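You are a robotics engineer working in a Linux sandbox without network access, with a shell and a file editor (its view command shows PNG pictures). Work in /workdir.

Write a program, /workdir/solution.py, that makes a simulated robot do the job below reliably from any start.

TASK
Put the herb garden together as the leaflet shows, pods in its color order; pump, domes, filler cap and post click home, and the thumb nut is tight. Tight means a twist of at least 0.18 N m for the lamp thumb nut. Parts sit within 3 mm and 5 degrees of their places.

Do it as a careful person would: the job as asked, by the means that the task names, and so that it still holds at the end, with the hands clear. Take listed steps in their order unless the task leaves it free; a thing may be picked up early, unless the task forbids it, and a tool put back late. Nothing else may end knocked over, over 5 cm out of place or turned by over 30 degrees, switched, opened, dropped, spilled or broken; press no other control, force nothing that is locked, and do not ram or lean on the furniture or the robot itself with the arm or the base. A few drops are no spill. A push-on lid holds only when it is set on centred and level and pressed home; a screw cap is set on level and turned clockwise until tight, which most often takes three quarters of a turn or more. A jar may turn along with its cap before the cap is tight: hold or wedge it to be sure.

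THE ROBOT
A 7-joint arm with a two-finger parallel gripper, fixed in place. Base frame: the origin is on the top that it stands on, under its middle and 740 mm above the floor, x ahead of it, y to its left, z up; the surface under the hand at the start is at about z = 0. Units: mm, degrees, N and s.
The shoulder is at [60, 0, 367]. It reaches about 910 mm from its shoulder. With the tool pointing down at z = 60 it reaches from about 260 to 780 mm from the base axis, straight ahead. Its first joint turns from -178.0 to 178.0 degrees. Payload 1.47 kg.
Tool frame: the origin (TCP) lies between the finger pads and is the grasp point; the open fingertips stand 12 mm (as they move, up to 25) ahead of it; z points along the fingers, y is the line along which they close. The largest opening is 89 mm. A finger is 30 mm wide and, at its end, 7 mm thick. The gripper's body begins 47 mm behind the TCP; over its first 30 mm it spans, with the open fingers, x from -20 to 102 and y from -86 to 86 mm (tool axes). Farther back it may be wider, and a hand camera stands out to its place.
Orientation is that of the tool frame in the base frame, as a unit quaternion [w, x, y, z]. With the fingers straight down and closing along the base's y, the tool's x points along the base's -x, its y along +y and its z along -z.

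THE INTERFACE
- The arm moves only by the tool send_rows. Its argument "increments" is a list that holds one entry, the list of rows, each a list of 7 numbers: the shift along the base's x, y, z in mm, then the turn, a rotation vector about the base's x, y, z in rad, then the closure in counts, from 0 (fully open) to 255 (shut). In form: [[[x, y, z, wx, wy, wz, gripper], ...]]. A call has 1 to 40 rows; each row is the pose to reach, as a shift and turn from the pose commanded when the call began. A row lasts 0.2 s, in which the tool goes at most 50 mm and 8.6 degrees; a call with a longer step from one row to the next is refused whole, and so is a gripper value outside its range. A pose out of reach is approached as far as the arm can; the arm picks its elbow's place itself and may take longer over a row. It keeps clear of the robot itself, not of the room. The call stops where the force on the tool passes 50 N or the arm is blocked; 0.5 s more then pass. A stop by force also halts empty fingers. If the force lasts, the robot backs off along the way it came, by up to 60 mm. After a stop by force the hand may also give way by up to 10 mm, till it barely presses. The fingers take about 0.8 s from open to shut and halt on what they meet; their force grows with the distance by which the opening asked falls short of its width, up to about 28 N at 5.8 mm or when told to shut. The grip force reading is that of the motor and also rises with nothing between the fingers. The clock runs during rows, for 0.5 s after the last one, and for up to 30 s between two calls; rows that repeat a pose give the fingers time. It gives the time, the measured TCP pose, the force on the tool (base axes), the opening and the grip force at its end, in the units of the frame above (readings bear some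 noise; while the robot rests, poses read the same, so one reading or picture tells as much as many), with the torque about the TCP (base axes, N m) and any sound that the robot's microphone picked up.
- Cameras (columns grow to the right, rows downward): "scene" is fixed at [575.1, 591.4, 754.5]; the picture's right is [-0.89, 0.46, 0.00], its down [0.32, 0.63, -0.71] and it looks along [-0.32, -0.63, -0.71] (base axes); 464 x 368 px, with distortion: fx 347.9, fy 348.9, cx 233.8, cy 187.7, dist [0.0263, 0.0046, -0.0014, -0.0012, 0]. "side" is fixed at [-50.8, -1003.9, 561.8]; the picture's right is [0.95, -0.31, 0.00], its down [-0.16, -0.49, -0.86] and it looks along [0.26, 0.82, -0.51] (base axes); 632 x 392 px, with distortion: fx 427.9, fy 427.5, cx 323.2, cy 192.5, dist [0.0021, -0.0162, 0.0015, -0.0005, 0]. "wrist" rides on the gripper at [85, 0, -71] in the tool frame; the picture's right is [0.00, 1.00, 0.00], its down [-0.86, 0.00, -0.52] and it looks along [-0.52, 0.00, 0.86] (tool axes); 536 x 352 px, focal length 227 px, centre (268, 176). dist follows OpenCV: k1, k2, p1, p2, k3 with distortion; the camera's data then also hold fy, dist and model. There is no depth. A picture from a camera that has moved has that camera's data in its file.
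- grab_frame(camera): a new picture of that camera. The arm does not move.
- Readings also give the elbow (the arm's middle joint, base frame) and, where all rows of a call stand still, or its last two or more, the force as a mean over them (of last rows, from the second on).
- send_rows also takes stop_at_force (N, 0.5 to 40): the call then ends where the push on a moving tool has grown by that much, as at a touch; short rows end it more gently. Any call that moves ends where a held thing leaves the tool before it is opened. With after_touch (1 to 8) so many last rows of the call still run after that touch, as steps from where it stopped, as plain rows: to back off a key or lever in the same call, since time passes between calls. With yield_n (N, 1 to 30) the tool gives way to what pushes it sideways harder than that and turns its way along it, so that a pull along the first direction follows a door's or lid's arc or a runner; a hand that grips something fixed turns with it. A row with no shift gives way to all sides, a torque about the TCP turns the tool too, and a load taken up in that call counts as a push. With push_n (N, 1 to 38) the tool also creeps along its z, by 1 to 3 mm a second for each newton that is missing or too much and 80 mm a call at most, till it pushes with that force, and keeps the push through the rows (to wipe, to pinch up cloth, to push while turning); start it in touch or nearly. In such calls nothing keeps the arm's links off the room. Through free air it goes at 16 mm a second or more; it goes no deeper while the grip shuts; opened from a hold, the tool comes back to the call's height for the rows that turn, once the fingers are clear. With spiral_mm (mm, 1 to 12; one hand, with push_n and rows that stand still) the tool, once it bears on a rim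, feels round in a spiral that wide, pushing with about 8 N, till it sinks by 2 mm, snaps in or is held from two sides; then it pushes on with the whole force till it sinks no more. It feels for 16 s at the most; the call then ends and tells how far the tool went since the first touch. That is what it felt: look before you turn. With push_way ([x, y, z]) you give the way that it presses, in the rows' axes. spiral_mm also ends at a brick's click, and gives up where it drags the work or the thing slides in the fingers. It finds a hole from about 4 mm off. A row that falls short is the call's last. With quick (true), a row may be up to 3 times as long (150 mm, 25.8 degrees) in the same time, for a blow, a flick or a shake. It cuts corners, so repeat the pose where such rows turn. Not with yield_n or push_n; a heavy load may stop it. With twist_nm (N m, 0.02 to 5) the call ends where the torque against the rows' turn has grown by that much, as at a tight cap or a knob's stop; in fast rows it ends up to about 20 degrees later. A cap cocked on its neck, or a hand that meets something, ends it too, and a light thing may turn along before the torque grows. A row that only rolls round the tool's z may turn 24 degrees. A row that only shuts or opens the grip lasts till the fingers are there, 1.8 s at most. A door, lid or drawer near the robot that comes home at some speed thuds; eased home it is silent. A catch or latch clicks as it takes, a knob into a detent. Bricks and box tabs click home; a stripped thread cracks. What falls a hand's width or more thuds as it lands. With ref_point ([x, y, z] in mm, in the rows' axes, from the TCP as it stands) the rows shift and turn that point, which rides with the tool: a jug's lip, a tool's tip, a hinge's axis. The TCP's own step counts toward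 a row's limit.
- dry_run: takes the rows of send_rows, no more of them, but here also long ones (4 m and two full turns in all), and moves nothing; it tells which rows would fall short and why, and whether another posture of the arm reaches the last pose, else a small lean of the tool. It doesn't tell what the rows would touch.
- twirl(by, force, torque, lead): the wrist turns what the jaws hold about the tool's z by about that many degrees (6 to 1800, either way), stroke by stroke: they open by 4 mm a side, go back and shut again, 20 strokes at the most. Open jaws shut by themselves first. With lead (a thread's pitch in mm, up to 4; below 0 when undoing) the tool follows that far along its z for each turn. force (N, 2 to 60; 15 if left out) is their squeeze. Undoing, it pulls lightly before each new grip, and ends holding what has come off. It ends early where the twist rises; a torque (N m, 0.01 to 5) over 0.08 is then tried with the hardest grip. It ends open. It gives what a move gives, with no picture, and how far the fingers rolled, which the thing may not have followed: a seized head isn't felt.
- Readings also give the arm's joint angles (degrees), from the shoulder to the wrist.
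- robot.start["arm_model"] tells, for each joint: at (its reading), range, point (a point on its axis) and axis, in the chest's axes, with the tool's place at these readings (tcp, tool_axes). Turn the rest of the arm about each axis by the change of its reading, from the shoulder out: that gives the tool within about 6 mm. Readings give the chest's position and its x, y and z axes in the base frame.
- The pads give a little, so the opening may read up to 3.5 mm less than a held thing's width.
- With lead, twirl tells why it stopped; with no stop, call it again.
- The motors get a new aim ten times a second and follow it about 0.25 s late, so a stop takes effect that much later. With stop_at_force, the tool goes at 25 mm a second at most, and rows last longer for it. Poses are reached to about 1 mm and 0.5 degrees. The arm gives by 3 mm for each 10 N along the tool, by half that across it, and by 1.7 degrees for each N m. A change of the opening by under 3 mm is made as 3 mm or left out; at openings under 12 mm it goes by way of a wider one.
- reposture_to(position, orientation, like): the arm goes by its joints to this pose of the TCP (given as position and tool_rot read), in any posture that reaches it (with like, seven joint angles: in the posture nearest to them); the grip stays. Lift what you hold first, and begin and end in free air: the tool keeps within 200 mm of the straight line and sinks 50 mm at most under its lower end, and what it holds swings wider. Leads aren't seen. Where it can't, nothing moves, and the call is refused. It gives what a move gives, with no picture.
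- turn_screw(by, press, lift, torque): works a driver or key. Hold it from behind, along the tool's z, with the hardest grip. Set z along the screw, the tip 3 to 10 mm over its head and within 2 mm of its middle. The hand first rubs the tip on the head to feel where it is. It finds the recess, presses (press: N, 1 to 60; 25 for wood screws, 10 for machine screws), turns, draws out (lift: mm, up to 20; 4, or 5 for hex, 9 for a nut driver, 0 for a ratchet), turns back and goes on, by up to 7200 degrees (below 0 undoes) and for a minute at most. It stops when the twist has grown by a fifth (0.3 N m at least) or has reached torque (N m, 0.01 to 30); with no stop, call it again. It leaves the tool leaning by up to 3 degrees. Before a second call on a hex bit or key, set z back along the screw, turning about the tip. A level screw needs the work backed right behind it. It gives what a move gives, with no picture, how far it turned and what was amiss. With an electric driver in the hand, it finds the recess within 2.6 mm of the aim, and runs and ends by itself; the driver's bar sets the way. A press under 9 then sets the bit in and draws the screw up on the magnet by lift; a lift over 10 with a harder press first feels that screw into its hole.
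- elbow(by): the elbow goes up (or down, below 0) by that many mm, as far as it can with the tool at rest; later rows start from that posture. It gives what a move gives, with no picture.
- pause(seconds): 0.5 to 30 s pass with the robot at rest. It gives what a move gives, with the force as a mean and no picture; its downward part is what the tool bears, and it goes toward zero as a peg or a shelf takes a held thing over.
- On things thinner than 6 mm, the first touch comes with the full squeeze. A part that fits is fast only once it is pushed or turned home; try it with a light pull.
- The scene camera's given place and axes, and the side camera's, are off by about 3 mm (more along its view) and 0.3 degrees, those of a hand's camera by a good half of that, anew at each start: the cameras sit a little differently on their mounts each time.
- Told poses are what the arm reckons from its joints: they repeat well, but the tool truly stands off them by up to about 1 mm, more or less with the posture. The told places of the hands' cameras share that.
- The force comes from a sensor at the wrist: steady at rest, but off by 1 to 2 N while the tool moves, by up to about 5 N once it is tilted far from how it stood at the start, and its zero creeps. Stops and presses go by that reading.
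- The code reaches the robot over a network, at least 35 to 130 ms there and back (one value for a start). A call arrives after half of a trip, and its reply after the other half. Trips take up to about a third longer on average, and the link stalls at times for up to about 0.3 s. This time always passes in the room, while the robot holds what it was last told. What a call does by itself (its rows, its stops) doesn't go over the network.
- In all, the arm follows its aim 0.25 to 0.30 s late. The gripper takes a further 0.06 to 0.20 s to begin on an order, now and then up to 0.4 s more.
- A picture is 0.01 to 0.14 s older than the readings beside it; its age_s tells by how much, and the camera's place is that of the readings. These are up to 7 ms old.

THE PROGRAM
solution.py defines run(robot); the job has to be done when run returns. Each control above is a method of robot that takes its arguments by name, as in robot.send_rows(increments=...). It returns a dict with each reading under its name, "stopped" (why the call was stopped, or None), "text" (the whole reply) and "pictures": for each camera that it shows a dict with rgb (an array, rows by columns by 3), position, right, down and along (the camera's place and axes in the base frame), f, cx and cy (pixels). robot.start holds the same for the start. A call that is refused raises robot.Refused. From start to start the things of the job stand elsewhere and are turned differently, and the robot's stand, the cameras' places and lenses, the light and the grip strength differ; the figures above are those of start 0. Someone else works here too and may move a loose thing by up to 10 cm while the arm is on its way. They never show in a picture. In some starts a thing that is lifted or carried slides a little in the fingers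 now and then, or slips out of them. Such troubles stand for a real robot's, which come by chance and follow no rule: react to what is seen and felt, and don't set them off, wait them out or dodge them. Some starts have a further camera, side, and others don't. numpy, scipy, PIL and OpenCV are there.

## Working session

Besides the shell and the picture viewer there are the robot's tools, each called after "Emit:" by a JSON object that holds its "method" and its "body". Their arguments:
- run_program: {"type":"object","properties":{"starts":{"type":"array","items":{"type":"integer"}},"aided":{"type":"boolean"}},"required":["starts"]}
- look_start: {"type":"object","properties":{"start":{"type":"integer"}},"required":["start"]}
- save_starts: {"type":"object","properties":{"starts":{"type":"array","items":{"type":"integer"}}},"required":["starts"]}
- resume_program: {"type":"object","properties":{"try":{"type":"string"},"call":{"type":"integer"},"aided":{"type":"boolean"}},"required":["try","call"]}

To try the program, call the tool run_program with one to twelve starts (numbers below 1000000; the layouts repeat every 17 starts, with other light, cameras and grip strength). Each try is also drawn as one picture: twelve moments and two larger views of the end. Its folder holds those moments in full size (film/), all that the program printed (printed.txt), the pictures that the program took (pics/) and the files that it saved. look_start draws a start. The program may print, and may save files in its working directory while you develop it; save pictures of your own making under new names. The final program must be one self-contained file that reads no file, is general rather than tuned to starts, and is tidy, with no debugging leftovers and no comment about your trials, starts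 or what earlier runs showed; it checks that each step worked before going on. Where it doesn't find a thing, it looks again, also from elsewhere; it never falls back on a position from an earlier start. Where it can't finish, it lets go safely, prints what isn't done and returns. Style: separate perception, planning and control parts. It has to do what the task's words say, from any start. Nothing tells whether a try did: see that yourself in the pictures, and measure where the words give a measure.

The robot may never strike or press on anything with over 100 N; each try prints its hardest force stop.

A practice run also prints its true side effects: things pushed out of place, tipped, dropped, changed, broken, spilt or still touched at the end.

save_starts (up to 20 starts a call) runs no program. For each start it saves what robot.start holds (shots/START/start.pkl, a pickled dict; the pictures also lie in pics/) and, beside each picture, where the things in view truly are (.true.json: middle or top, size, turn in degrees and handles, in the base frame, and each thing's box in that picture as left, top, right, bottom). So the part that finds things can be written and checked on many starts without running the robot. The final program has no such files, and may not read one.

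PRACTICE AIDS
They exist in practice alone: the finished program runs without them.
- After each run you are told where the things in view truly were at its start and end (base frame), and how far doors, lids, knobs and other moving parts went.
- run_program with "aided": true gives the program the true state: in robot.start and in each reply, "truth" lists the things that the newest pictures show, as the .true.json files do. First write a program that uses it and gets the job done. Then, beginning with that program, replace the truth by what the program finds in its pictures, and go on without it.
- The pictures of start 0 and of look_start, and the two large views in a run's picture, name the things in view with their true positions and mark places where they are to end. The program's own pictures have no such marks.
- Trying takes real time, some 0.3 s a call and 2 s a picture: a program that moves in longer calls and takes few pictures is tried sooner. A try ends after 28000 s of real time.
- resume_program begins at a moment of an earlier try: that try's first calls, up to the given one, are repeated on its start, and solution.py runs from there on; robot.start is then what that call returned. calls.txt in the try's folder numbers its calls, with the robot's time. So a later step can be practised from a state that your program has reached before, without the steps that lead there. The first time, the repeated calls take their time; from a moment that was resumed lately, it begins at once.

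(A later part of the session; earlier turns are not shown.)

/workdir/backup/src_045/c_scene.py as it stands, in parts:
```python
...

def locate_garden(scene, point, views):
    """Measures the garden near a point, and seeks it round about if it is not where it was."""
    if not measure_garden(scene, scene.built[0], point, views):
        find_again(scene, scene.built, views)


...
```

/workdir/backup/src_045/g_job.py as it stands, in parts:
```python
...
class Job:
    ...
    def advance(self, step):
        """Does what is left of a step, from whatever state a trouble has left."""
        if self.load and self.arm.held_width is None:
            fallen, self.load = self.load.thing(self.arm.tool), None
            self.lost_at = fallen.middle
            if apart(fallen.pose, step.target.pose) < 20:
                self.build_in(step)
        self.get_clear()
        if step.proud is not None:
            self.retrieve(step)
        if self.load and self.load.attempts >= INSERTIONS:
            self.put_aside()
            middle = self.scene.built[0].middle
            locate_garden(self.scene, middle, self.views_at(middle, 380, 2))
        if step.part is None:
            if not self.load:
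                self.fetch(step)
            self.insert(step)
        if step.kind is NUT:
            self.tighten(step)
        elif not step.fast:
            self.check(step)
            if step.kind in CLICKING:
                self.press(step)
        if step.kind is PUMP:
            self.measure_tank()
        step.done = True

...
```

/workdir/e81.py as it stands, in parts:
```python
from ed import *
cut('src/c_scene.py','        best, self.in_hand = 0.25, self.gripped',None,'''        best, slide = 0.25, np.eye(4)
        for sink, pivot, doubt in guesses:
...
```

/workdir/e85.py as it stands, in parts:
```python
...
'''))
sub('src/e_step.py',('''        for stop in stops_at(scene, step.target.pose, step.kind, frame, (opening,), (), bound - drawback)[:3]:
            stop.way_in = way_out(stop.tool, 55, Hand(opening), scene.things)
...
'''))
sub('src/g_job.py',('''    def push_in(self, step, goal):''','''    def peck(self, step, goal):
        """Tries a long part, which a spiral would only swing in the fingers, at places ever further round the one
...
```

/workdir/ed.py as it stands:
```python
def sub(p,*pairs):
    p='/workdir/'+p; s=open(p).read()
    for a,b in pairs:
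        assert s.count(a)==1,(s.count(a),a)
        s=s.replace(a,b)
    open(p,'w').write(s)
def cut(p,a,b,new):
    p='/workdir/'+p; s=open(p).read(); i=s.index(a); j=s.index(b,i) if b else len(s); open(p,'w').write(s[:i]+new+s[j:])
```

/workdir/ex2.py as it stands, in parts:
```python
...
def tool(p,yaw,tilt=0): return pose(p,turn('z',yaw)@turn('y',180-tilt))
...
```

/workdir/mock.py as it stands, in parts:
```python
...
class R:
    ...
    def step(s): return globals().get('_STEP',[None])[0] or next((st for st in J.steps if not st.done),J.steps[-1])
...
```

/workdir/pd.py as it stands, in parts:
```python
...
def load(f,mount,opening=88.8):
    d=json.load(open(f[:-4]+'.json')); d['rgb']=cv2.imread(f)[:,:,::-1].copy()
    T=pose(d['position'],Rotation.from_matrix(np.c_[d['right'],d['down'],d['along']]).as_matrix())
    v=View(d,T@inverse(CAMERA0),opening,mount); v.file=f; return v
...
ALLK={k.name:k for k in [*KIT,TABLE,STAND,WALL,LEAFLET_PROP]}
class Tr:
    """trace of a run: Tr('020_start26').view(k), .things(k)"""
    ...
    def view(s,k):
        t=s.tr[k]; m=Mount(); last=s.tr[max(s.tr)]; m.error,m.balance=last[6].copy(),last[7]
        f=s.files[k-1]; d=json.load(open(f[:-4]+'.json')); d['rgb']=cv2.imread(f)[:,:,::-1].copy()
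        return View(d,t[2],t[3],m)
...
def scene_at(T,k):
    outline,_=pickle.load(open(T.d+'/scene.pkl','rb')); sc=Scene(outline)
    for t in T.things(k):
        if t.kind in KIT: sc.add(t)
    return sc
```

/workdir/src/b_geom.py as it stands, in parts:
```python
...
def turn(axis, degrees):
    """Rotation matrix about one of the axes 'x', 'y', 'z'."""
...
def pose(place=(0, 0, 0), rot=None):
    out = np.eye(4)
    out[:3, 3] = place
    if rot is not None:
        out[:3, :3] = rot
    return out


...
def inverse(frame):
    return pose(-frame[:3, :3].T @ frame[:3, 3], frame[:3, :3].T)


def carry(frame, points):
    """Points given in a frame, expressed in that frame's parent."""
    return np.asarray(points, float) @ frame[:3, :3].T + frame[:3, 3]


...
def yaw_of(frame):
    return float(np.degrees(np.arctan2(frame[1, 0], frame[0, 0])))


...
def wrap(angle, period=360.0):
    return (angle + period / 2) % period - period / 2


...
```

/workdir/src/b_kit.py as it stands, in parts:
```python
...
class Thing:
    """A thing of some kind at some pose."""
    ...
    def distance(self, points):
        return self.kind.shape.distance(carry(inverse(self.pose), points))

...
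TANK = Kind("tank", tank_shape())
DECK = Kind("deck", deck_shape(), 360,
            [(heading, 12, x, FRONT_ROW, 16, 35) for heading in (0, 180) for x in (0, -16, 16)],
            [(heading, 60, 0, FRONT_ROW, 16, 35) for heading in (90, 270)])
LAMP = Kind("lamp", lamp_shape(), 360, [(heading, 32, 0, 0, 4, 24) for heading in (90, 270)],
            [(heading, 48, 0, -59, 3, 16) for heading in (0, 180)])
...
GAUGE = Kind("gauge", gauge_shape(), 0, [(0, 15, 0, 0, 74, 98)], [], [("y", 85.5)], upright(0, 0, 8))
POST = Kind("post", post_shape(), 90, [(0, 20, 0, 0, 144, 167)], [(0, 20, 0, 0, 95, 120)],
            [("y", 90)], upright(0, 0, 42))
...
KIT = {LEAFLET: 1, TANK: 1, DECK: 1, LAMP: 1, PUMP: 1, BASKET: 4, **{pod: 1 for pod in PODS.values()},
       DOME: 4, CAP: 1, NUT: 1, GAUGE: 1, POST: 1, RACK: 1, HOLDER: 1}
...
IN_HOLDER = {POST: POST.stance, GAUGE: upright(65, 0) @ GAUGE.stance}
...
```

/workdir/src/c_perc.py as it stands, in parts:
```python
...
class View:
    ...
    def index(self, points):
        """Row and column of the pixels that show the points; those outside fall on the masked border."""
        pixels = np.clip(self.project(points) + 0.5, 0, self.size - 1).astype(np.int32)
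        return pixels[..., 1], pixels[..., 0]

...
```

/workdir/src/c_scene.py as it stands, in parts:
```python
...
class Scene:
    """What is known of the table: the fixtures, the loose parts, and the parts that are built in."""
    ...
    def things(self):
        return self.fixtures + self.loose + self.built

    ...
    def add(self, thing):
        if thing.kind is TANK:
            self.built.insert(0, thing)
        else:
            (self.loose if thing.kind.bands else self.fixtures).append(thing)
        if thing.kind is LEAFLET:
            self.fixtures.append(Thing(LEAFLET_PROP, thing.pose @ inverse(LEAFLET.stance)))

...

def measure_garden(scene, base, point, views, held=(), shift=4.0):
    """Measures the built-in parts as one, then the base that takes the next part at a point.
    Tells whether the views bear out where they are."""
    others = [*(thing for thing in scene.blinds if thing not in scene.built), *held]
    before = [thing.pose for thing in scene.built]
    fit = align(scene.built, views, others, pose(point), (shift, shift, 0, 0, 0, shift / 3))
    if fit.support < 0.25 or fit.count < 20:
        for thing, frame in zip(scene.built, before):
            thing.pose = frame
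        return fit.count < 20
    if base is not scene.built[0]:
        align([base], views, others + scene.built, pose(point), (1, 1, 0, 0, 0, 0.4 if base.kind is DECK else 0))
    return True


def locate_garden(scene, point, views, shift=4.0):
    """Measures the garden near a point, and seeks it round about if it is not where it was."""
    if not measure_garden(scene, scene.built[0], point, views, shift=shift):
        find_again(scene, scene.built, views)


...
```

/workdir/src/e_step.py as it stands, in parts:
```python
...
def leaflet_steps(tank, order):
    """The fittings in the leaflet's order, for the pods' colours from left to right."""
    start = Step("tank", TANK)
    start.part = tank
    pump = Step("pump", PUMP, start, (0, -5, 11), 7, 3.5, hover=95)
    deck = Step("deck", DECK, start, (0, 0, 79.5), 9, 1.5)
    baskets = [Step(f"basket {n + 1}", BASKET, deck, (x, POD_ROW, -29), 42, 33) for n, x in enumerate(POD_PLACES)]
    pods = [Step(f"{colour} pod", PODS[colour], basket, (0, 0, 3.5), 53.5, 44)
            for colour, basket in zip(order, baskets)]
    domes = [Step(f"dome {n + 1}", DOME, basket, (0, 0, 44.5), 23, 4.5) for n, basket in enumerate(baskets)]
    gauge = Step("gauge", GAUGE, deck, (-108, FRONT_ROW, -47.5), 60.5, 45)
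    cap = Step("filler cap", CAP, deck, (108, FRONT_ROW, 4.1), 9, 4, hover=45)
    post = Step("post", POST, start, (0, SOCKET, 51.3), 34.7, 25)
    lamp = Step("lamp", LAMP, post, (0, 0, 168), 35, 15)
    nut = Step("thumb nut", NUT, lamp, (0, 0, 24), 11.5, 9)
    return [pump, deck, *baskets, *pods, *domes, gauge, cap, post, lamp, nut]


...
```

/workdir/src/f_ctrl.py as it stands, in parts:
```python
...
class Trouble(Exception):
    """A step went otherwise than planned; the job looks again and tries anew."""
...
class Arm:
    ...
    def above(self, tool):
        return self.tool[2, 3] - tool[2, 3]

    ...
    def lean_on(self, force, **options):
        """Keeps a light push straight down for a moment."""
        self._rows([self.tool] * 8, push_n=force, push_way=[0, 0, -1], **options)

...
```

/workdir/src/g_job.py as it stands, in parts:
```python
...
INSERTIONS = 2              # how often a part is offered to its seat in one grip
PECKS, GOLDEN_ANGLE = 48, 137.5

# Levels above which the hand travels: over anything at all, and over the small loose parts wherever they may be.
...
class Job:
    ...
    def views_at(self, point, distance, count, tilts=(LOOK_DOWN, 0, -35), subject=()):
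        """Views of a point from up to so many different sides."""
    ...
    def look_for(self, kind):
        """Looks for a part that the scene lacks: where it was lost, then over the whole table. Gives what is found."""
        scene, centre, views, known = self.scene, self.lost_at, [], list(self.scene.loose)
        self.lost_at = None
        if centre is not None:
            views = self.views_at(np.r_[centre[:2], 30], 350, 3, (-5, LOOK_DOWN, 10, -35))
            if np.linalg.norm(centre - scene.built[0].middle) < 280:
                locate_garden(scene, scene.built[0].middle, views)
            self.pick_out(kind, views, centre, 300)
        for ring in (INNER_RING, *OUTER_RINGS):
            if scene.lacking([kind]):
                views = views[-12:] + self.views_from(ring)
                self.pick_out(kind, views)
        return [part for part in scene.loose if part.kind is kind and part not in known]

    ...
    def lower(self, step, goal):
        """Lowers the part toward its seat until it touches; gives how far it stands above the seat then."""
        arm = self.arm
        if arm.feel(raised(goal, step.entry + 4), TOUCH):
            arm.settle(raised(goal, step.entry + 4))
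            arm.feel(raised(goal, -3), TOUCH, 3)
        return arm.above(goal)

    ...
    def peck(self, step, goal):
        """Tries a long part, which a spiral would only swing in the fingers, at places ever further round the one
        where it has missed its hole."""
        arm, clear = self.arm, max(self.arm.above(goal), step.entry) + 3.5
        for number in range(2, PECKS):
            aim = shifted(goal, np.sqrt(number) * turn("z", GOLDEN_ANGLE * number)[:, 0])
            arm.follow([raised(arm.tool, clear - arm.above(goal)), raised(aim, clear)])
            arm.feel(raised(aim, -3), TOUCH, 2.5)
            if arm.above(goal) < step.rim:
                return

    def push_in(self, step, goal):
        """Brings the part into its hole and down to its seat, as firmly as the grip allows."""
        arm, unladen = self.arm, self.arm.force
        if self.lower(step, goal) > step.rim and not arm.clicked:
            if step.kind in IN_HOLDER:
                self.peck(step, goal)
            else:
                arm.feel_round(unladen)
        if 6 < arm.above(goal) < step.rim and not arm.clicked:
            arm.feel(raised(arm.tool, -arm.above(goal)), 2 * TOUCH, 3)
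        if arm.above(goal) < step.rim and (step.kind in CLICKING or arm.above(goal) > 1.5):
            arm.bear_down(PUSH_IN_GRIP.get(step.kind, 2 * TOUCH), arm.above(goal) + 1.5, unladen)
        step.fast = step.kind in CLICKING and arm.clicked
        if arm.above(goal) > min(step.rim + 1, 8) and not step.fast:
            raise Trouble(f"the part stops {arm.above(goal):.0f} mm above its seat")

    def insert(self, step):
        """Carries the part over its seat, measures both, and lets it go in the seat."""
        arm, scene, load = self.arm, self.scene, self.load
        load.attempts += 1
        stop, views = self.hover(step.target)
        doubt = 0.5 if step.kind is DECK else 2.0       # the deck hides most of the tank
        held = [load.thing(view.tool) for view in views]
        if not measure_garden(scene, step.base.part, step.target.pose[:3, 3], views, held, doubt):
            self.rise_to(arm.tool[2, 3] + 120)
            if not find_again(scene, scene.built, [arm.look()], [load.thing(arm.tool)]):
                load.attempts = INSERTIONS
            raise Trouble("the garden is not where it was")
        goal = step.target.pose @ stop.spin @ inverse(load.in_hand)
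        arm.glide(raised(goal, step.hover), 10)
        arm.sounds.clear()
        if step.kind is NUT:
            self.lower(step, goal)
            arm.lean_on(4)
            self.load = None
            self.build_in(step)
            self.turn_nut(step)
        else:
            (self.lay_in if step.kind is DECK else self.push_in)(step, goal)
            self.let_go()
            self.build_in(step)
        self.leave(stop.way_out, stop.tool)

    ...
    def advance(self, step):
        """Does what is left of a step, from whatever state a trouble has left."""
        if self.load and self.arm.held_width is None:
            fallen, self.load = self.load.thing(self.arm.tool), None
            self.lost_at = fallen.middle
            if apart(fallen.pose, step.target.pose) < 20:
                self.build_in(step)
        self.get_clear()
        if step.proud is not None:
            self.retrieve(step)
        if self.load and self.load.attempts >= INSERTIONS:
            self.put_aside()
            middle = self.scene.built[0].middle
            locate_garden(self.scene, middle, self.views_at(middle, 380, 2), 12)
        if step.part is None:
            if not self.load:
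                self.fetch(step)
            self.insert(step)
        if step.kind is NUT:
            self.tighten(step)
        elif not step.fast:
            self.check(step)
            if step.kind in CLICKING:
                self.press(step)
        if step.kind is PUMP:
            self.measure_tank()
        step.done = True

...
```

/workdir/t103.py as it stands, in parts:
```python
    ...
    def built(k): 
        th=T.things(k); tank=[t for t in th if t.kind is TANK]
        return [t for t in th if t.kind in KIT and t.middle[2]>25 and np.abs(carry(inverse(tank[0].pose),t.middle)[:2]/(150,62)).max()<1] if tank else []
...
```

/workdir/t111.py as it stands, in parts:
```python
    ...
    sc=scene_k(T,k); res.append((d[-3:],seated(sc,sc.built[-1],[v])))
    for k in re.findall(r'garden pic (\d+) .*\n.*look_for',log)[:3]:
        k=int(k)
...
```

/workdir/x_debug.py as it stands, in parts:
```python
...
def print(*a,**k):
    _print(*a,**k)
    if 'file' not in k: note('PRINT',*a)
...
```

View /workdir/v/s.png

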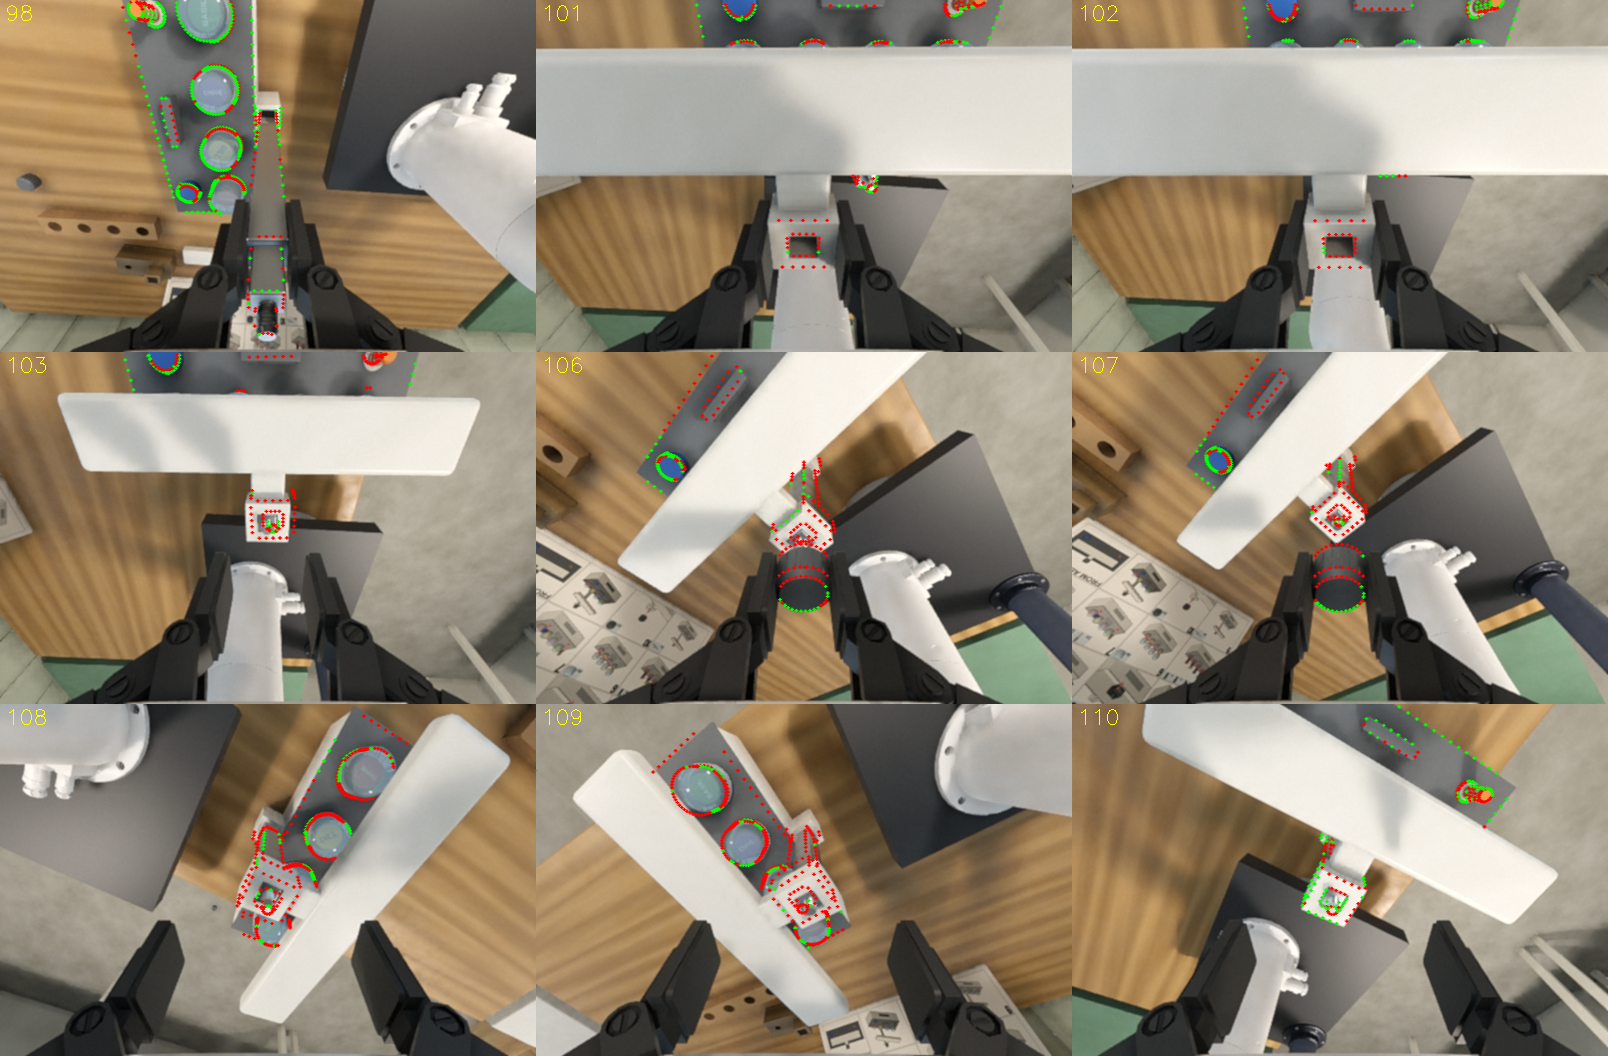

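```bash
cd /workdir && for d in runs/04[0258]_* runs/035_*; do [ -f $d/log.txt ] || continue; echo "$(basename $d) $(awk '/plan thumb nut/{f=1} f' $d/log.txt | grep -E "garden pic|feel False|push 4|top " | head -4 | cut -c13- | sed -e 's/: the force on the//; s/garden pic [0-9]* True//; s/F\[[^]]*\]//; s/w[0-9.]* //; s/  */ /g' | tr '\n' '|')"; done | cut -c1-230
```

```text
040_start105  s0.62 n676 tank [0. 0.] -0.0 base [-0.2 -0.9]| feel False off [-0.4 0.7 10.5] z280.2 | push 4 {} moved [ 0.3 0.1 -0.1] z280.1 | feel False off [ 0.2 -0.1 5. ] z289.6 |
040_start113  feel False off [0.2 0.2 8.2] z35.0 | s0.52 n402 tank [-1.1 -0.2] -0.4 base [-0.8 0.5]| feel False off [ 0.6 0.8 11.4] z281.1 | push 4 {} moved [-0.2 0. 0. ] z281.1 |
040_start130  feel False off [ 0.7 -0.2 8.5] z34.4 | s0.59 n392 tank [ 0.4 -0.7] -0.0 base [ 0.6 -0.9]| feel False off [-0.2 1.5 11.6] z279.7 | push 4 {} moved [0.2 0.2 0. ] z279.7 |
040_start82  s0.59 n798 tank [-0.3 0.1] -0.0 base [-1.1 0.3]| feel False off [ 0.3 0.5 10.7] z280.5 | push 4 {} moved [ 0.1 -0.1 0. ] z280.5 | feel False off [ 0.5 -0.4 4.7] z289.3 |
040_start83 
040_start86  s0.55 n662 tank [-0.2 -0.4] 0.0 base [-0.1 -1. ]| feel False off [ 0.6 0.3 14.5] z283.2 | push 4 {} moved [ 0.2 -0.2 0. ] z283.2 | feel False off [0.8 0. 4.7] z289.3 |
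040_start88  s0.59 n417 tank [-0.3 -0. ] 0.3 base [-1.3 0.2]| feel False off [ 0.6 -0.4 11. ] z280.4 | push 4 {} moved [0.1 0.1 0. ] z280.4 | feel False off [0.8 0.5 5.4] z290.0 |
040_start90  s0.62 n348 tank [-0. 0.4] 0.3 base [-0.1 0.9]| feel False off [ 0.6 -0.4 14. ] z283.1 | push 4 {} moved [ 0. -0.4 -0.1] z283.0 | feel False off [0.1 0.4 5.1] z289.7 |
042_start200  s0.59 n687 tank [-0.8 0.2] -0.1 base [-1. 0.8]| feel False off [ 0.9 -0.9 11.9] z280.2 | push 4 {} moved [-0.3 0. 0. ] z280.2 | feel False off [-0.3 -0.1 10.3] z294.9 |
042_start201  s0.62 n546 tank [ 0.2 -0. ] 0.0 base [ 0.3 -0.1]| feel False off [ 0.4 0.2 13.4] z282.5 | push 4 {} moved [ 0. 0. -0.1] z282.4 | feel False off [ 0.4 -0.6 7.2] z291.8 |
042_start202  s0.60 n402 tank [0.1 0.8] -0.1 base [-0.7 0.8]| feel False off [ 0.1 -0.3 10.8] z280.6 | push 4 {} moved [ 0. -0.1 0. ] z280.6 | feel False off [ 0.5 -0. 7.3] z291.9 |
042_start203  s0.66 n387 tank [0.2 0.4] -0.0 base [0. 0.5]| feel False off [ 0.5 -0.7 11.4] z280.6 | push 4 {} moved [0. 0.1 0. ] z280.6 | feel False off [0.5 0.3 9.8] z294.4 |
042_start204  s0.61 n788 tank [-0.1 -0.3] -0.5 base [-0.8 -0.2]| feel False off [ 0.6 0.2 11.3] z279.7 | push 4 {} moved [-0.4 0.2 -0.1] z279.6 | feel False off [0.3 0.2 5.3] z289.9 |
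042_start205  s0.61 n612 tank [ 0.1 -0.9] -0.2 base [-0.2 -1.4]| feel False off [-0.3 0.1 10.3] z279.5 | push 4 {} moved [ 0.2 0.1 -0.1] z279.4 | feel False off [0.4 0.3 5.3] z289.9 |
042_start206  feel False off [ 0.1 -0.4 8.4] z33.5 | s0.62 n529 tank [-0.1 -0.1] 0.0 base [ 0.2 -0.6]| feel False off [ 0.3 1.1 11.7] z280.1 | push 4 {} moved [ 0.1 -0.1 0. ] z280.1 |
042_start207  s0.59 n543 tank [ 0.3 -1.1] -0.3 base [ 0.6 -1. ]| feel False off [-0.2 0.6 10.8] z279.3 | push 4 {} moved [ 0.1 -0.1 0. ] z279.3 | feel False off [0.3 0.1 5. ] z289.6 |
045_start216  feel False off [ 0.5 -0.5 7.9] z28.0 | s0.60 n800 tank [-0.5 0.4] 0.0 base [-1.2 0.7]| feel False off [ 1.6 -0.4 11.7] z280.1 | push 4 {} moved [ 0.2 -0.3 0. ] z280.1 |
045_start217 
045_start218  s0.58 n604 tank [0.1 0.9] 0.1 base [-0.2 0.8]| feel False off [ 0.6 0.1 10.8] z280.1 | push 4 {} moved [-0.1 0. 0. ] z280.1 | feel False off [ 0.2 -0.5 4.6] z289.2 |
045_start219  s0.63 n944 tank [-0.4 -0.4] -0.1 base [-1.2 -0.6]| feel False off [ 0.8 -0.2 10.7] z280.0 | push 4 {} moved [-0.1 0. 0. ] z280.0 | feel False off [0.5 0.1 9.7] z294.3 |
045_start220  s0.54 n787 tank [0.7 0.9] 0.0 base [-1.5 -0.7]| feel False off [ 0.9 0.1 13.6] z282.0 | push 4 {} moved [ 0.1 -0.3 -1.9] z280.1 | feel False off [ 0.1 -0. 10.3] z294.9 |
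045_start221  s0.70 n372 tank [-0.5 0.7] -0.0 base [-0.5 0.9]| feel False off [ 0.9 -0.4 11.4] z280.4 | push 4 {} moved [ 0. 0. -0.1] z280.3 | feel False off [0.6 0.1 4.7] z289.3 |
045_start222  s0.56 n381 tank [-0.5 -0.2] 0.6 base [-1.3 -0.3]| feel False off [ 0.8 -0.1 11.3] z279.8 | push 4 {} moved [0. 0.2 0. ] z279.8 | feel False off [0.4 0. 4.9] z289.5 |
045_start229  s0.65 n531 tank [-0. 0.2] 0.4 base [-0. 1.1]| feel False off [ 0.2 -0.3 10.7] z280.7 | push 4 {} moved [ 0.1 -0.1 0. ] z280.7 | feel False off [ 0.6 -0.1 10.1] z294.7 |
048_start223  feel False off [ 0.1 -0.4 9. ] z34.1 | s0.46 n639 tank [0.2 0.8] 0.1 base [-0.2 0.7]| feel False off [ 0.3 -0.4 15. ] z284.1 | push 4 {} moved [-0.1 0. -0.1] z284.0 |
048_start224  s0.59 n921 tank [-0.8 -0.1] 0.2 base [-1.2 -0.4]| feel False off [ 0.8 0.7 10.3] z280.2 | push 4 {} moved [ 0.1 -0.1 0. ] z280.2 | feel False off [ 0.5 -0.3 9.6] z294.2 |
048_start225  s0.72 n390 tank [-0.6 -0.9] 0.1 base [-0.8 -1. ]| feel False off [ 0.4 0.1 11. ] z280.5 | push 4 {} moved [-0.1 0.1 -0.1] z280.4 | feel False off [ 0.3 -0.1 7.4] z292.0 |
048_start226  s0.60 n1136 tank [-0.4 0.3] 0.0 base [-0.4 0.3]| s0.62 n345 tank [0.2 0. ] 0.0 base [-0.1 -0.2]| feel False off [-0.5 -0.1 11.4] z280.2 | push 4 {} moved [0.2 0. 0. ] z280.2 |
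048_start227  feel False off [ 0.3 -0.3 8.2] z29.1 | s0.67 n332 tank [0.5 0.5] 0.2 base [0.5 0.7]| feel False off [ 0.3 -0.7 11.2] z279.9 | push 4 {} moved [ 0.1 -0.1 0. ] z279.9 |
048_start228  s0.64 n444 tank [-0. 0.1] -0.2 base [0. 0.7]| feel False off [ 0.5 -0. 14.2] z283.2 | push 4 {} moved [ 0.1 -0.4 -0.5] z282.7 | feel False off [0. 0.2 4.8] z289.4 |
048_start230  s0.33 n339 tank [ 0.3 -0. ] -0.1 base [ 0.4 -0.1]| feel False off [ 0.1 -1.1 14.6] z283.2 | push 4 {} moved [-0.5 0.1 0. ] z283.2 | s0.50 n927 tank [1.5 3.1] -1.8 base [1.5 3.1]|
048_start234  s0.65 n925 tank [-0.1 0. ] -0.0 base [-0.5 1.1]| feel False off [ 0.3 -0.6 11. ] z280.3 | push 4 {} moved [ 0.1 -0.1 0. ] z280.3 | feel False off [-0.2 -0.3 9.6] z294.2 |
035_start64  s0.59 n609 tank [-0.8 -0.9] -0.2 base [-0.7 -0.2]| feel False off [-0.1 0.1 14.5] z283.3 | push 4 {} moved [-0.2 -0.4 -0.1] z283.2 | feel False off [ 0.6 -0.4 4.5] z289.1 |
035_start65  s0.67 n368 tank [-1. -0.9] -0.3 base [-1.4 -1.1]| feel False off [-0. -0.5 13.3] z283.3 | push 4 {} moved [-0.1 0.6 -2.6] z280.7 | feel False off [ 0.3 -0.3 4.7] z289.3 |
035_start66  s0.52 n901 tank [-0.3 0.2] 0.2 base [-2.2 0. ]| feel False off [ 0.6 -0.3 11.4] z279.2 | push 4 {} moved [ 0.3 -0.1 0. ] z279.2 | feel False off [ 0.9 -0.1 10. ] z294.6 |
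035_start67  s0.65 n393 tank [-0. 0.6] -0.2 base [-0.3 1. ]| feel False off [ 0.1 -0.4 11.3] z280.7 | push 4 {} moved [ 0.2 -0.1 0. ] z280.7 | feel False off [ 0.7 -0.1 5.1] z289.7 |
035_start68  s0.61 n585 tank [ 0.2 -0.3] -0.0 base [ 0.3 -0.5]| feel False off [ 0.7 0.2 11.3] z281.7 | push 4 {} moved [-0.1 0. -0.1] z281.6 | feel False off [0.5 0.2 7.9] z292.5 |
035_start72 
035_start75  s0.51 n609 tank [-0.2 0.7] -0.8 base [-1.6 -0.3]| feel False off [ 0.8 0.8 11.4] z280.1 | push 4 {} moved [ 0.1 -0.1 0. ] z280.1 | feel False off [ 0.5 -0.3 10.3] z294.9 |
035_start77  s0.69 n328 tank [ 0.3 -0.2] 0.6 base [ 0.1 -0.4]| feel False off [-0.4 0.2 11.3] z280.6 | push 4 {} moved [0.1 0.1 0. ] z280.6 | feel False off [-0.2 -0.6 9.4] z294.0 |
```

```bash
cd /workdir && for d in runs/04[0258]_*; do [ -f $d/log.txt ] || continue; echo "$(basename $d) $(awk '/plan lamp/{f=1} /plan thumb nut/{f=0} f' $d/log.txt | grep -E "garden pic|feel False|push 9|sight pic.*lamp" | tail -5 | cut -c13- | sed -e 's/: the force on the//; s/: it sank.*//; s/garden pic [0-9]* True//; s/sight pic [0-9]* lamp/L/; s/F\[[^]]*\]//; s/w[0-9.]* //; s/z[0-9.]* //; s/ base \[[^]]*\]//; s/{.*}//; s/  */ /g' | tr '\n' '|')"; done | cut -c1-250
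```

```text
040_start105  L m0.94 s0.83 n44 d [-0.2 0.1] -0.3| s0.57 n292 tank [ 0.1 -0.3] 0.0| feel False off [0.1 0.2 4.2] | s0.64 n257 tank [0.3 0.1] -0.1| L m0.95 s0.76 n42 d [ 0.2 -0.1] 0.5|
040_start113  L m0.89 s0.83 n44 d [0.2 0. ] 0.4| s0.55 n167 tank [-0.4 2.1] -0.2| feel False off [-0.2 0.4 4.2] | s0.55 n256 tank [-0.3 -0.9] 0.3| L m0.90 s0.86 n42 d [-0.2 0.4] -0.8|
040_start130  L m0.91 s0.71 n44 d [-0.4 -0.1] -0.2| s0.63 n156 tank [0.4 0.1] 0.1| feel False off [0.4 0.2 4.1] | s0.60 n255 tank [-0. -0.1] -0.1| L m0.94 s0.72 n42 d [ 0.1 -0. ] -0.3|
040_start82  L m0.84 s0.76 n44 d [0.3 0.6] -0.1| s0.55 n285 tank [ 0.6 -1.2] -0.2| feel False off [0. 0.5 4.1] | s0.62 n192 tank [0. 0.4] 0.0| L m0.93 s0.78 n42 d [-0.1 -0.3] 0.5|
040_start83 
040_start86  L m0.92 s0.92 n44 d [-0.5 0.3] -0.7| s0.60 n108 tank [0.6 0. ] -0.3| feel False off [-0.5 0.2 3.8] | s0.63 n256 tank [-0. -0.2] 0.0| L m0.92 s0.80 n42 d [-0.2 -0.4] -0.1|
040_start88  L m0.91 s0.83 n44 d [ 0.2 -0.8] -0.8| s0.61 n178 tank [ 0.4 -0. ] 0.0| feel False off [ 0.3 -0. 4. ] | s0.67 n154 tank [0.6 0. ] -0.2| L m0.95 s0.81 n42 d [-0. -0.5] 0.2|
040_start90  L m0.95 s0.93 n44 d [-0.3 0.3] -0.0| s0.44 n309 tank [-1.3 0.9] 0.4| feel False off [1.8 0.1 4.2] | s0.63 n176 tank [1.2 0.4] -0.5| L m0.96 s0.82 n42 d [0.7 0.7] 0.1|
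042_start200  L m0.84 s0.77 n49 d [-0.4 0.1] -0.3| s0.63 n1144 tank [ 0.1 -0.3] 0.0| feel False off [ 0.4 -0.1 4.2] | s0.60 n466 tank [ 0.1 -0.2] -0.0| L m0.94 s0.67 n47 d [-0.4 1. ] 0.4|
042_start201  s0.60 n314 tank [-0. -0.8] -0.1| feel False off [ 0.1 0.5 24.4] | push 9 moved [ -0.9 1.1 -20.5] | s0.65 n200 tank [-0.1 0.7] 0.0| L m0.90 s0.82 n41 d [-0.4 0.2] 0.1|
042_start202  L m0.92 s0.77 n44 d [-0.5 -0.8] 0.5| s0.53 n114 tank [-0.2 -0. ] -0.0| feel False off [-0.2 0.1 3.4] | s0.58 n256 tank [-0. -0.3] -0.0| L m0.94 s0.81 n42 d [-0.8 0. ] 0.2|
042_start203  L m0.92 s0.82 n44 d [-0. 0.2] -0.6| s0.67 n151 tank [-0.4 -0. ] 0.2| feel False off [0.1 0. 4.2] | s0.72 n256 tank [-0.1 0.3] -0.0| L m0.91 s0.82 n42 d [-0.2 -0.1] 0.2|
042_start204  s0.56 n386 tank [ 0.8 -0.7] -0.1| feel False off [ 0.5 0.4 25. ] | push 9 moved [ 11.4 1.8 -21.1] | garden pic 105 False s0.22 n113 tank [-0. -0.] 0.0| L m0.91 s0.76 n42 d [-0. 0.2] -0.5|
042_start205  L m0.90 s0.92 n44 d [ 0. -0.8] 0.1| s0.63 n319 tank [-0.1 0.2] -0.1| feel False off [-0.3 -0.5 4.2] | s0.67 n199 tank [ 0.4 -0.1] -0.1| L m0.95 s0.83 n42 d [-0. -0.2] 0.1|
042_start206  L m0.93 s0.90 n44 d [0.1 0.5] -0.5| s0.67 n316 tank [ 0.1 -0.7] -0.0| feel False off [0.4 0.7 3.8] | s0.73 n257 tank [-0.1 -0. ] -0.0| L m0.94 s0.85 n42 d [-0. -0.1] 0.1|
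042_start207  L m0.84 s0.78 n44 d [0.2 1.5] -0.0| s0.59 n282 tank [1. 0.4] -0.2| feel False off [-0.4 0.9 3.9] | s0.55 n212 tank [-0.1 1.4] 0.6| L m0.90 s0.76 n42 d [ 0. -0.3] 0.2|
045_start216  L m0.78 s0.83 n44 d [ 0.1 -0.5] 0.4| s0.55 n176 tank [ 0.7 -0.1] -0.1| feel False off [ 0.4 -0.7 4.1] | s0.61 n141 tank [-0.2 -0.1] 0.0| L m0.91 s0.73 n42 d [-0.4 0. ] -0.1|
045_start217  push 9 moved [ 2. 6.5 -6.9] | s0.33 n63 tank [-2.2 -1.9] -0.5| feel False off [ 0.3 -0.6 38.1] | push 9 moved [ 1.7 3.2 -6.3] | feel False off [-0.4 0.4 8.4] |
045_start218  L m0.91 s0.86 n44 d [ 0.1 -0.4] -0.5| s0.57 n116 tank [ 0. -0.7] -0.3| feel False off [-0.1 -0.5 3.4] | s0.59 n256 tank [-0.1 0. ] 0.2| L m0.93 s0.86 n42 d [0. 0.2] -0.2|
045_start219  L m0.89 s0.90 n44 d [-0.2 -0.1] 0.1| s0.63 n109 tank [ 0.6 -0.4] -0.2| feel False off [-0.5 -0.2 3.9] | s0.63 n256 tank [-0.4 0.3] 0.1| L m0.91 s0.84 n42 d [-0.4 0.1] -0.3|
045_start220  L m0.94 s0.87 n44 d [ 0.5 -0.1] -0.6| s0.65 n120 tank [-0.4 -1. ] 0.2| feel False off [0.3 0.4 4.3] | s0.60 n256 tank [0. 0.6] -0.2| L m0.91 s0.77 n42 d [-0.3 -0.5] -0.1|
045_start221  L m0.83 s0.89 n44 d [ 0.1 -0.1] -0.0| s0.63 n244 tank [0.4 0.3] 0.1| feel False off [0.4 0.1 4. ] | s0.69 n170 tank [ 0.4 -0.3] -0.1| L m0.93 s0.85 n42 d [ 0.3 -0. ] -0.0|
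045_start222  L m0.95 s0.91 n44 d [-0.3 -0.5] -0.1| s0.64 n93 tank [ 0. -0.] 0.2| feel False off [ 0.4 -0.1 3.6] | s0.62 n256 tank [-0.3 0.2] -0.2| L m0.95 s0.80 n42 d [0.1 0. ] 0.3|
045_start229  L m0.91 s0.88 n44 d [0. 0.6] -0.2| s0.60 n391 tank [ 0.1 -0.1] -0.1| feel False off [0. 0.9 7. ] | s0.64 n226 tank [0.4 0. ] -0.0| L m0.94 s0.79 n42 d [0. 0.1] -0.0|
048_start223  L m0.91 s0.74 n44 d [-0.3 -0.9] 0.0| s0.51 n283 tank [ 0.1 -0.2] 0.0| feel False off [ 0.2 -0.5 4.4] | s0.58 n264 tank [-0.3 0.4] 0.1| L m0.93 s0.85 n42 d [-0.1 0.3] -0.5|
048_start224  L m0.92 s0.69 n44 d [-0.4 0.3] -0.3| s0.58 n255 tank [0.9 0.3] -0.2| feel False off [-0.3 0.4 4. ] | s0.60 n160 tank [-0.3 0. ] 0.0| L m0.94 s0.75 n42 d [-0. -0.1] 0.5|
048_start225  L m0.91 s0.84 n44 d [0.1 0.2] -0.3| s0.62 n283 tank [-0.1 -0.9] 0.1| feel False off [ 0.5 -0.2 3.8] | s0.67 n257 tank [0.4 0.4] -0.0| L m0.91 s0.81 n42 d [-0.1 -0. ] 0.0|
048_start226  L m0.93 s0.83 n44 d [-0.7 0.7] -0.3| s0.61 n104 tank [ 0. -0.1] 0.1| feel False off [-0.1 -0.2 3.9] | s0.59 n256 tank [ 0. -0.] 0.1| L m0.94 s0.75 n42 d [-0.6 -0.7] 0.1|
048_start227  L m0.93 s0.92 n44 d [-0. 0.1] 0.3| s0.50 n102 tank [0. 0.3] 0.0| feel False off [-0.2 0.3 4.3] | s0.67 n256 tank [-0.7 0.1] 0.1| L m0.93 s0.82 n42 d [-0.1 0.1] -0.3|
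048_start228  L m0.90 s0.86 n44 d [-1.1 0.5] -0.2| s0.65 n165 tank [ 0. -0.3] -0.2| feel False off [-0. -0.2 4.2] | s0.68 n256 tank [-0.4 0.2] 0.1| L m0.92 s0.84 n42 d [-0.2 0.3] -0.5|
048_start230  s0.45 n335 tank [-0.3 -0.8] 0.0| feel False off [ 0.9 0.5 25.1] | push 9 moved [ 1.1 6.1 -20.9] | s0.27 n135 tank [-2.1 3.6] 0.0| L m0.98 s0.62 n39 d [3.1 2.8] -1.0|
048_start234  L m0.83 s0.85 n49 d [-0.1 -0.3] 0.0| s0.63 n1155 tank [ 0.1 -0.1] 0.1| feel False off [-0. -0.7 4.4] | s0.63 n542 tank [0.1 0.1] -0.0| L m0.94 s0.78 n46 d [-0.4 1.2] -0.1|
```

```bash
cd /workdir && python3 - <<'E'
from ed import sub
sub('src/c_scene.py',('''def measure_garden(scene, base, point, views, held=(), shift=4.0):
    """Measures the built-in parts as one, then the base that takes the next part at a point.
    Tells whether the views bear out where they are."""
    others = [*(thing for thing in scene.blinds if thing not in scene.built), *held]
    before = [thing.pose for thing in scene.built]
    fit = align(scene.built, views, others, pose(point), (shift, shift, 0, 0, 0, shift / 3))
    if fit.support < 0.25 or fit.count < 20:
        for thing, frame in zip(scene.built, before):
            thing.pose = frame
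        return fit.count < 20
''','''def measure_garden(scene, base, point, views, held=(), shift=4.0):
    """Measures the built-in parts as one, then the base that takes the next part at a point. Tells whether the views
    bear out where they are. More than the expected shift is believed only where it fits much better."""
    others = [*(thing for thing in scene.blinds if thing not in scene.built), *held]
    group, shoved = ([Thing(thing.kind, thing.pose) for thing in scene.built] for _ in range(2))
    fit = align(group, views, others, pose(point), (shift, shift, 0, 0, 0, shift / 3))
    wide = align(shoved, views, others, pose(point), (12, 12, 0, 0, 0, 4))
    if wide.count > 60 and wide.support > max(fit.support + 0.08, 0.4):
        fit, group = wide, shoved
    if fit.support < 0.25 or fit.count < 20:
        return fit.count < 20
    for thing, seen in zip(scene.built, group):
        thing.pose = seen.pose
'''),('''def locate_garden(scene, point, views, shift=4.0):''','''def locate_garden(scene, point, views):'''),
('''point, views, shift=shift):''','''point, views):'''))
sub('src/g_job.py',('''self.views_at(middle, 380, 2), 12)''','''self.views_at(middle, 380, 2))'''),
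('''            if np.linalg.norm(centre - scene.built[0].middle) < 280:
''','''            if scene.built[0].distance(np.array([[*centre[:2], 40]]))[0] < 70:
'''),
('''        """Tries a long part, which a spiral would only swing in the fingers, at places ever further round the one
        where it has missed its hole."""''','''        """Tries a part at places ever further round the one where it has missed its hole."""'''),
('''            if step.kind in IN_HOLDER:
                self.peck''','''            if step.kind in PECKED:
                self.peck'''),
('''PECKS, GOLDEN_ANGLE = 48, 137.5
''','''PECKED = (GAUGE, POST, LAMP)    # a spiral would swing these in the fingers, or drag the garden along by the post
PECKS, GOLDEN_ANGLE = 48, 137.5
'''),
('''    def insert(self, step):''','''    def set_on_stud(self, step, goal):
        """Sets the nut on the post's stud. Only once it has sunk over the tip will it stay when the jaws open."""
        if self.lower(step, goal) > step.rim:
            self.peck(step, goal)
        if self.arm.above(goal) > step.rim:
            raise Trouble("the nut does not go onto the stud")
        self.arm.lean_on(4)

    def insert(self, step):'''),
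('''            self.lower(step, goal)
            arm.lean_on(4)
            self.load = None''','''            self.set_on_stud(step, goal)
            self.load = None'''))
sub('src/e_step.py',('''(0, 0, 24), 11.5, 9)''','''(0, 0, 24), 11.5, 9.6)'''))
E
cat > t113.py <<'E'
exec(open('pd.py').read())
import re
def scene_k(T,k):
    outline,_=pickle.load(open(T.d+'/scene.pkl','rb')); sc=Scene(outline); th=T.things(k); i=[t.kind for t in th].index(TANK)
    for t in th[:i]:
        if t.kind in KIT: sc.add(t)
    sc.built=th[i:]; return sc
_al=align; R=[]
def align(*a):
    r=_al(*a); R.append(r); return r
rng=np.random.default_rng(0)
for run in sys.argv[1:]:
    T=Tr(run); log=open(T.d+'/log.txt').read(); n=bad=0; t0=time.time(); miss=[]
    for k in map(int,re.findall(r'garden pic (\d+) ',log)):
        if k>125: break
        held=bool(T.tr[k][5]); ks=[k-1,k] if held else [k]
        vs=[T.view(i) for i in ks]; H=[Thing(ALLK[T.tr[k][5][0]],v.tool@T.tr[k][5][1]) for v in vs] if held else []
        point=T.view(k).tool[:3,3]*(1,1,0)+(0,0,90)
        sc=scene_k(T,k); p0=sc.built[0].pose; shift=4 if not held else 0.5 if H[0].kind is DECK else 2
        if np.linalg.norm(point-sc.built[0].middle)>200: continue
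        R.clear(); ok=measure_garden(sc,sc.built[0],point,vs,H,shift); p1=sc.built[0].pose; n+=1
        if R[1].count>60 and R[1].support>max(R[0].support+.08,.4): print(run,k,'WIDE %.2f %.2f n%d'%(R[0].support,R[1].support,R[1].count),carry(p1@inverse(p0),point)-point,'%.1f'%wrap(yaw_of(p1)-yaw_of(p0)),flush=True)
        a=rng.uniform(0,6.3); d=rng.uniform(5,10)*np.array([np.cos(a),np.sin(a),0]); M=pose(point+d,turn('z',rng.uniform(-2,2)))@pose(-point)
        for t in sc.built: t.pose=M@t.pose
        R.clear(); ok=measure_garden(sc,sc.built[0],point,vs,H,shift); e=np.linalg.norm(carry(sc.built[0].pose@inverse(p1),point)-point)
        if e>1.5: miss.append('%d:%s%s e%.0f s%.2f n%d'%(k,H[0].kind.name[:4] if H else '',' ok' if ok else ' no',e,R[0].support,R[0].count))
    print(run,n,'missed',miss,'%.0fs'%(time.time()-t0),flush=True)
E
(OMP_NUM_THREADS=1 timeout 560 python3 t113.py 048_start230 048_start223 048_start224 048_start225 042_start204 042_start200 > a.log 2>&1 &) ; OMP_NUM_THREADS=1 timeout 560 python3 t113.py 048_start226 048_start227 048_start228 048_start234 045_start221 045_start229 > b.log 2>&1; sleep 10; cat a.log b.log
```

```text
048_start230 103 WIDE 0.27 0.49 n217 [1.5 7.1 0. ] -2.0
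048_start230 107 WIDE 0.33 0.55 n334 [ 4.5  3.7 -0. ] -2.0
048_start230 37 missed ['24:deck no e9 s0.20 n42'] 50s
048_start223 24 missed ['38:deck no e9 s0.10 n42', '40:deck no e7 s0.15 n43', '54:deck no e6 s0.24 n26'] 20s
048_start224 38 missed ['27:deck no e5 s0.12 n44', '77:dome no e9 s0.12 n697'] 56s
048_start225 35 missed ['28:deck ok e8 s0.27 n39'] 57s
042_start204 105 WIDE 0.22 0.62 n250 [12.6  0.6 -0. ] -1.1
042_start204 34 missed ['26:deck no e6 s0.11 n21'] 56s
042_start200 36 missed ['26:deck ok e9 s0.28 n42', '87: ok e2 s0.46 n388', '97: ok e3 s0.35 n253'] 56s
048_start226 36 missed ['23:deck no e9 s0.16 n44'] 50s
048_start227 35 missed ['23:deck ok e8 s0.40 n23'] 50s
048_start228 37 missed ['23:deck ok e10 s0.43 n20', '77: ok e2 s0.22 n449'] 58s
048_start234 37 missed ['27:deck ok e6 s0.38 n41', '88: ok e2 s0.56 n390'] 59s
045_start221 35 missed ['29:deck no e9 s0.13 n41'] 44s
045_start229 36 missed ['24:deck no e7 s0.07 n42', '70: ok e2 s0.48 n518', '85: ok e2 s0.52 n387'] 55s
```

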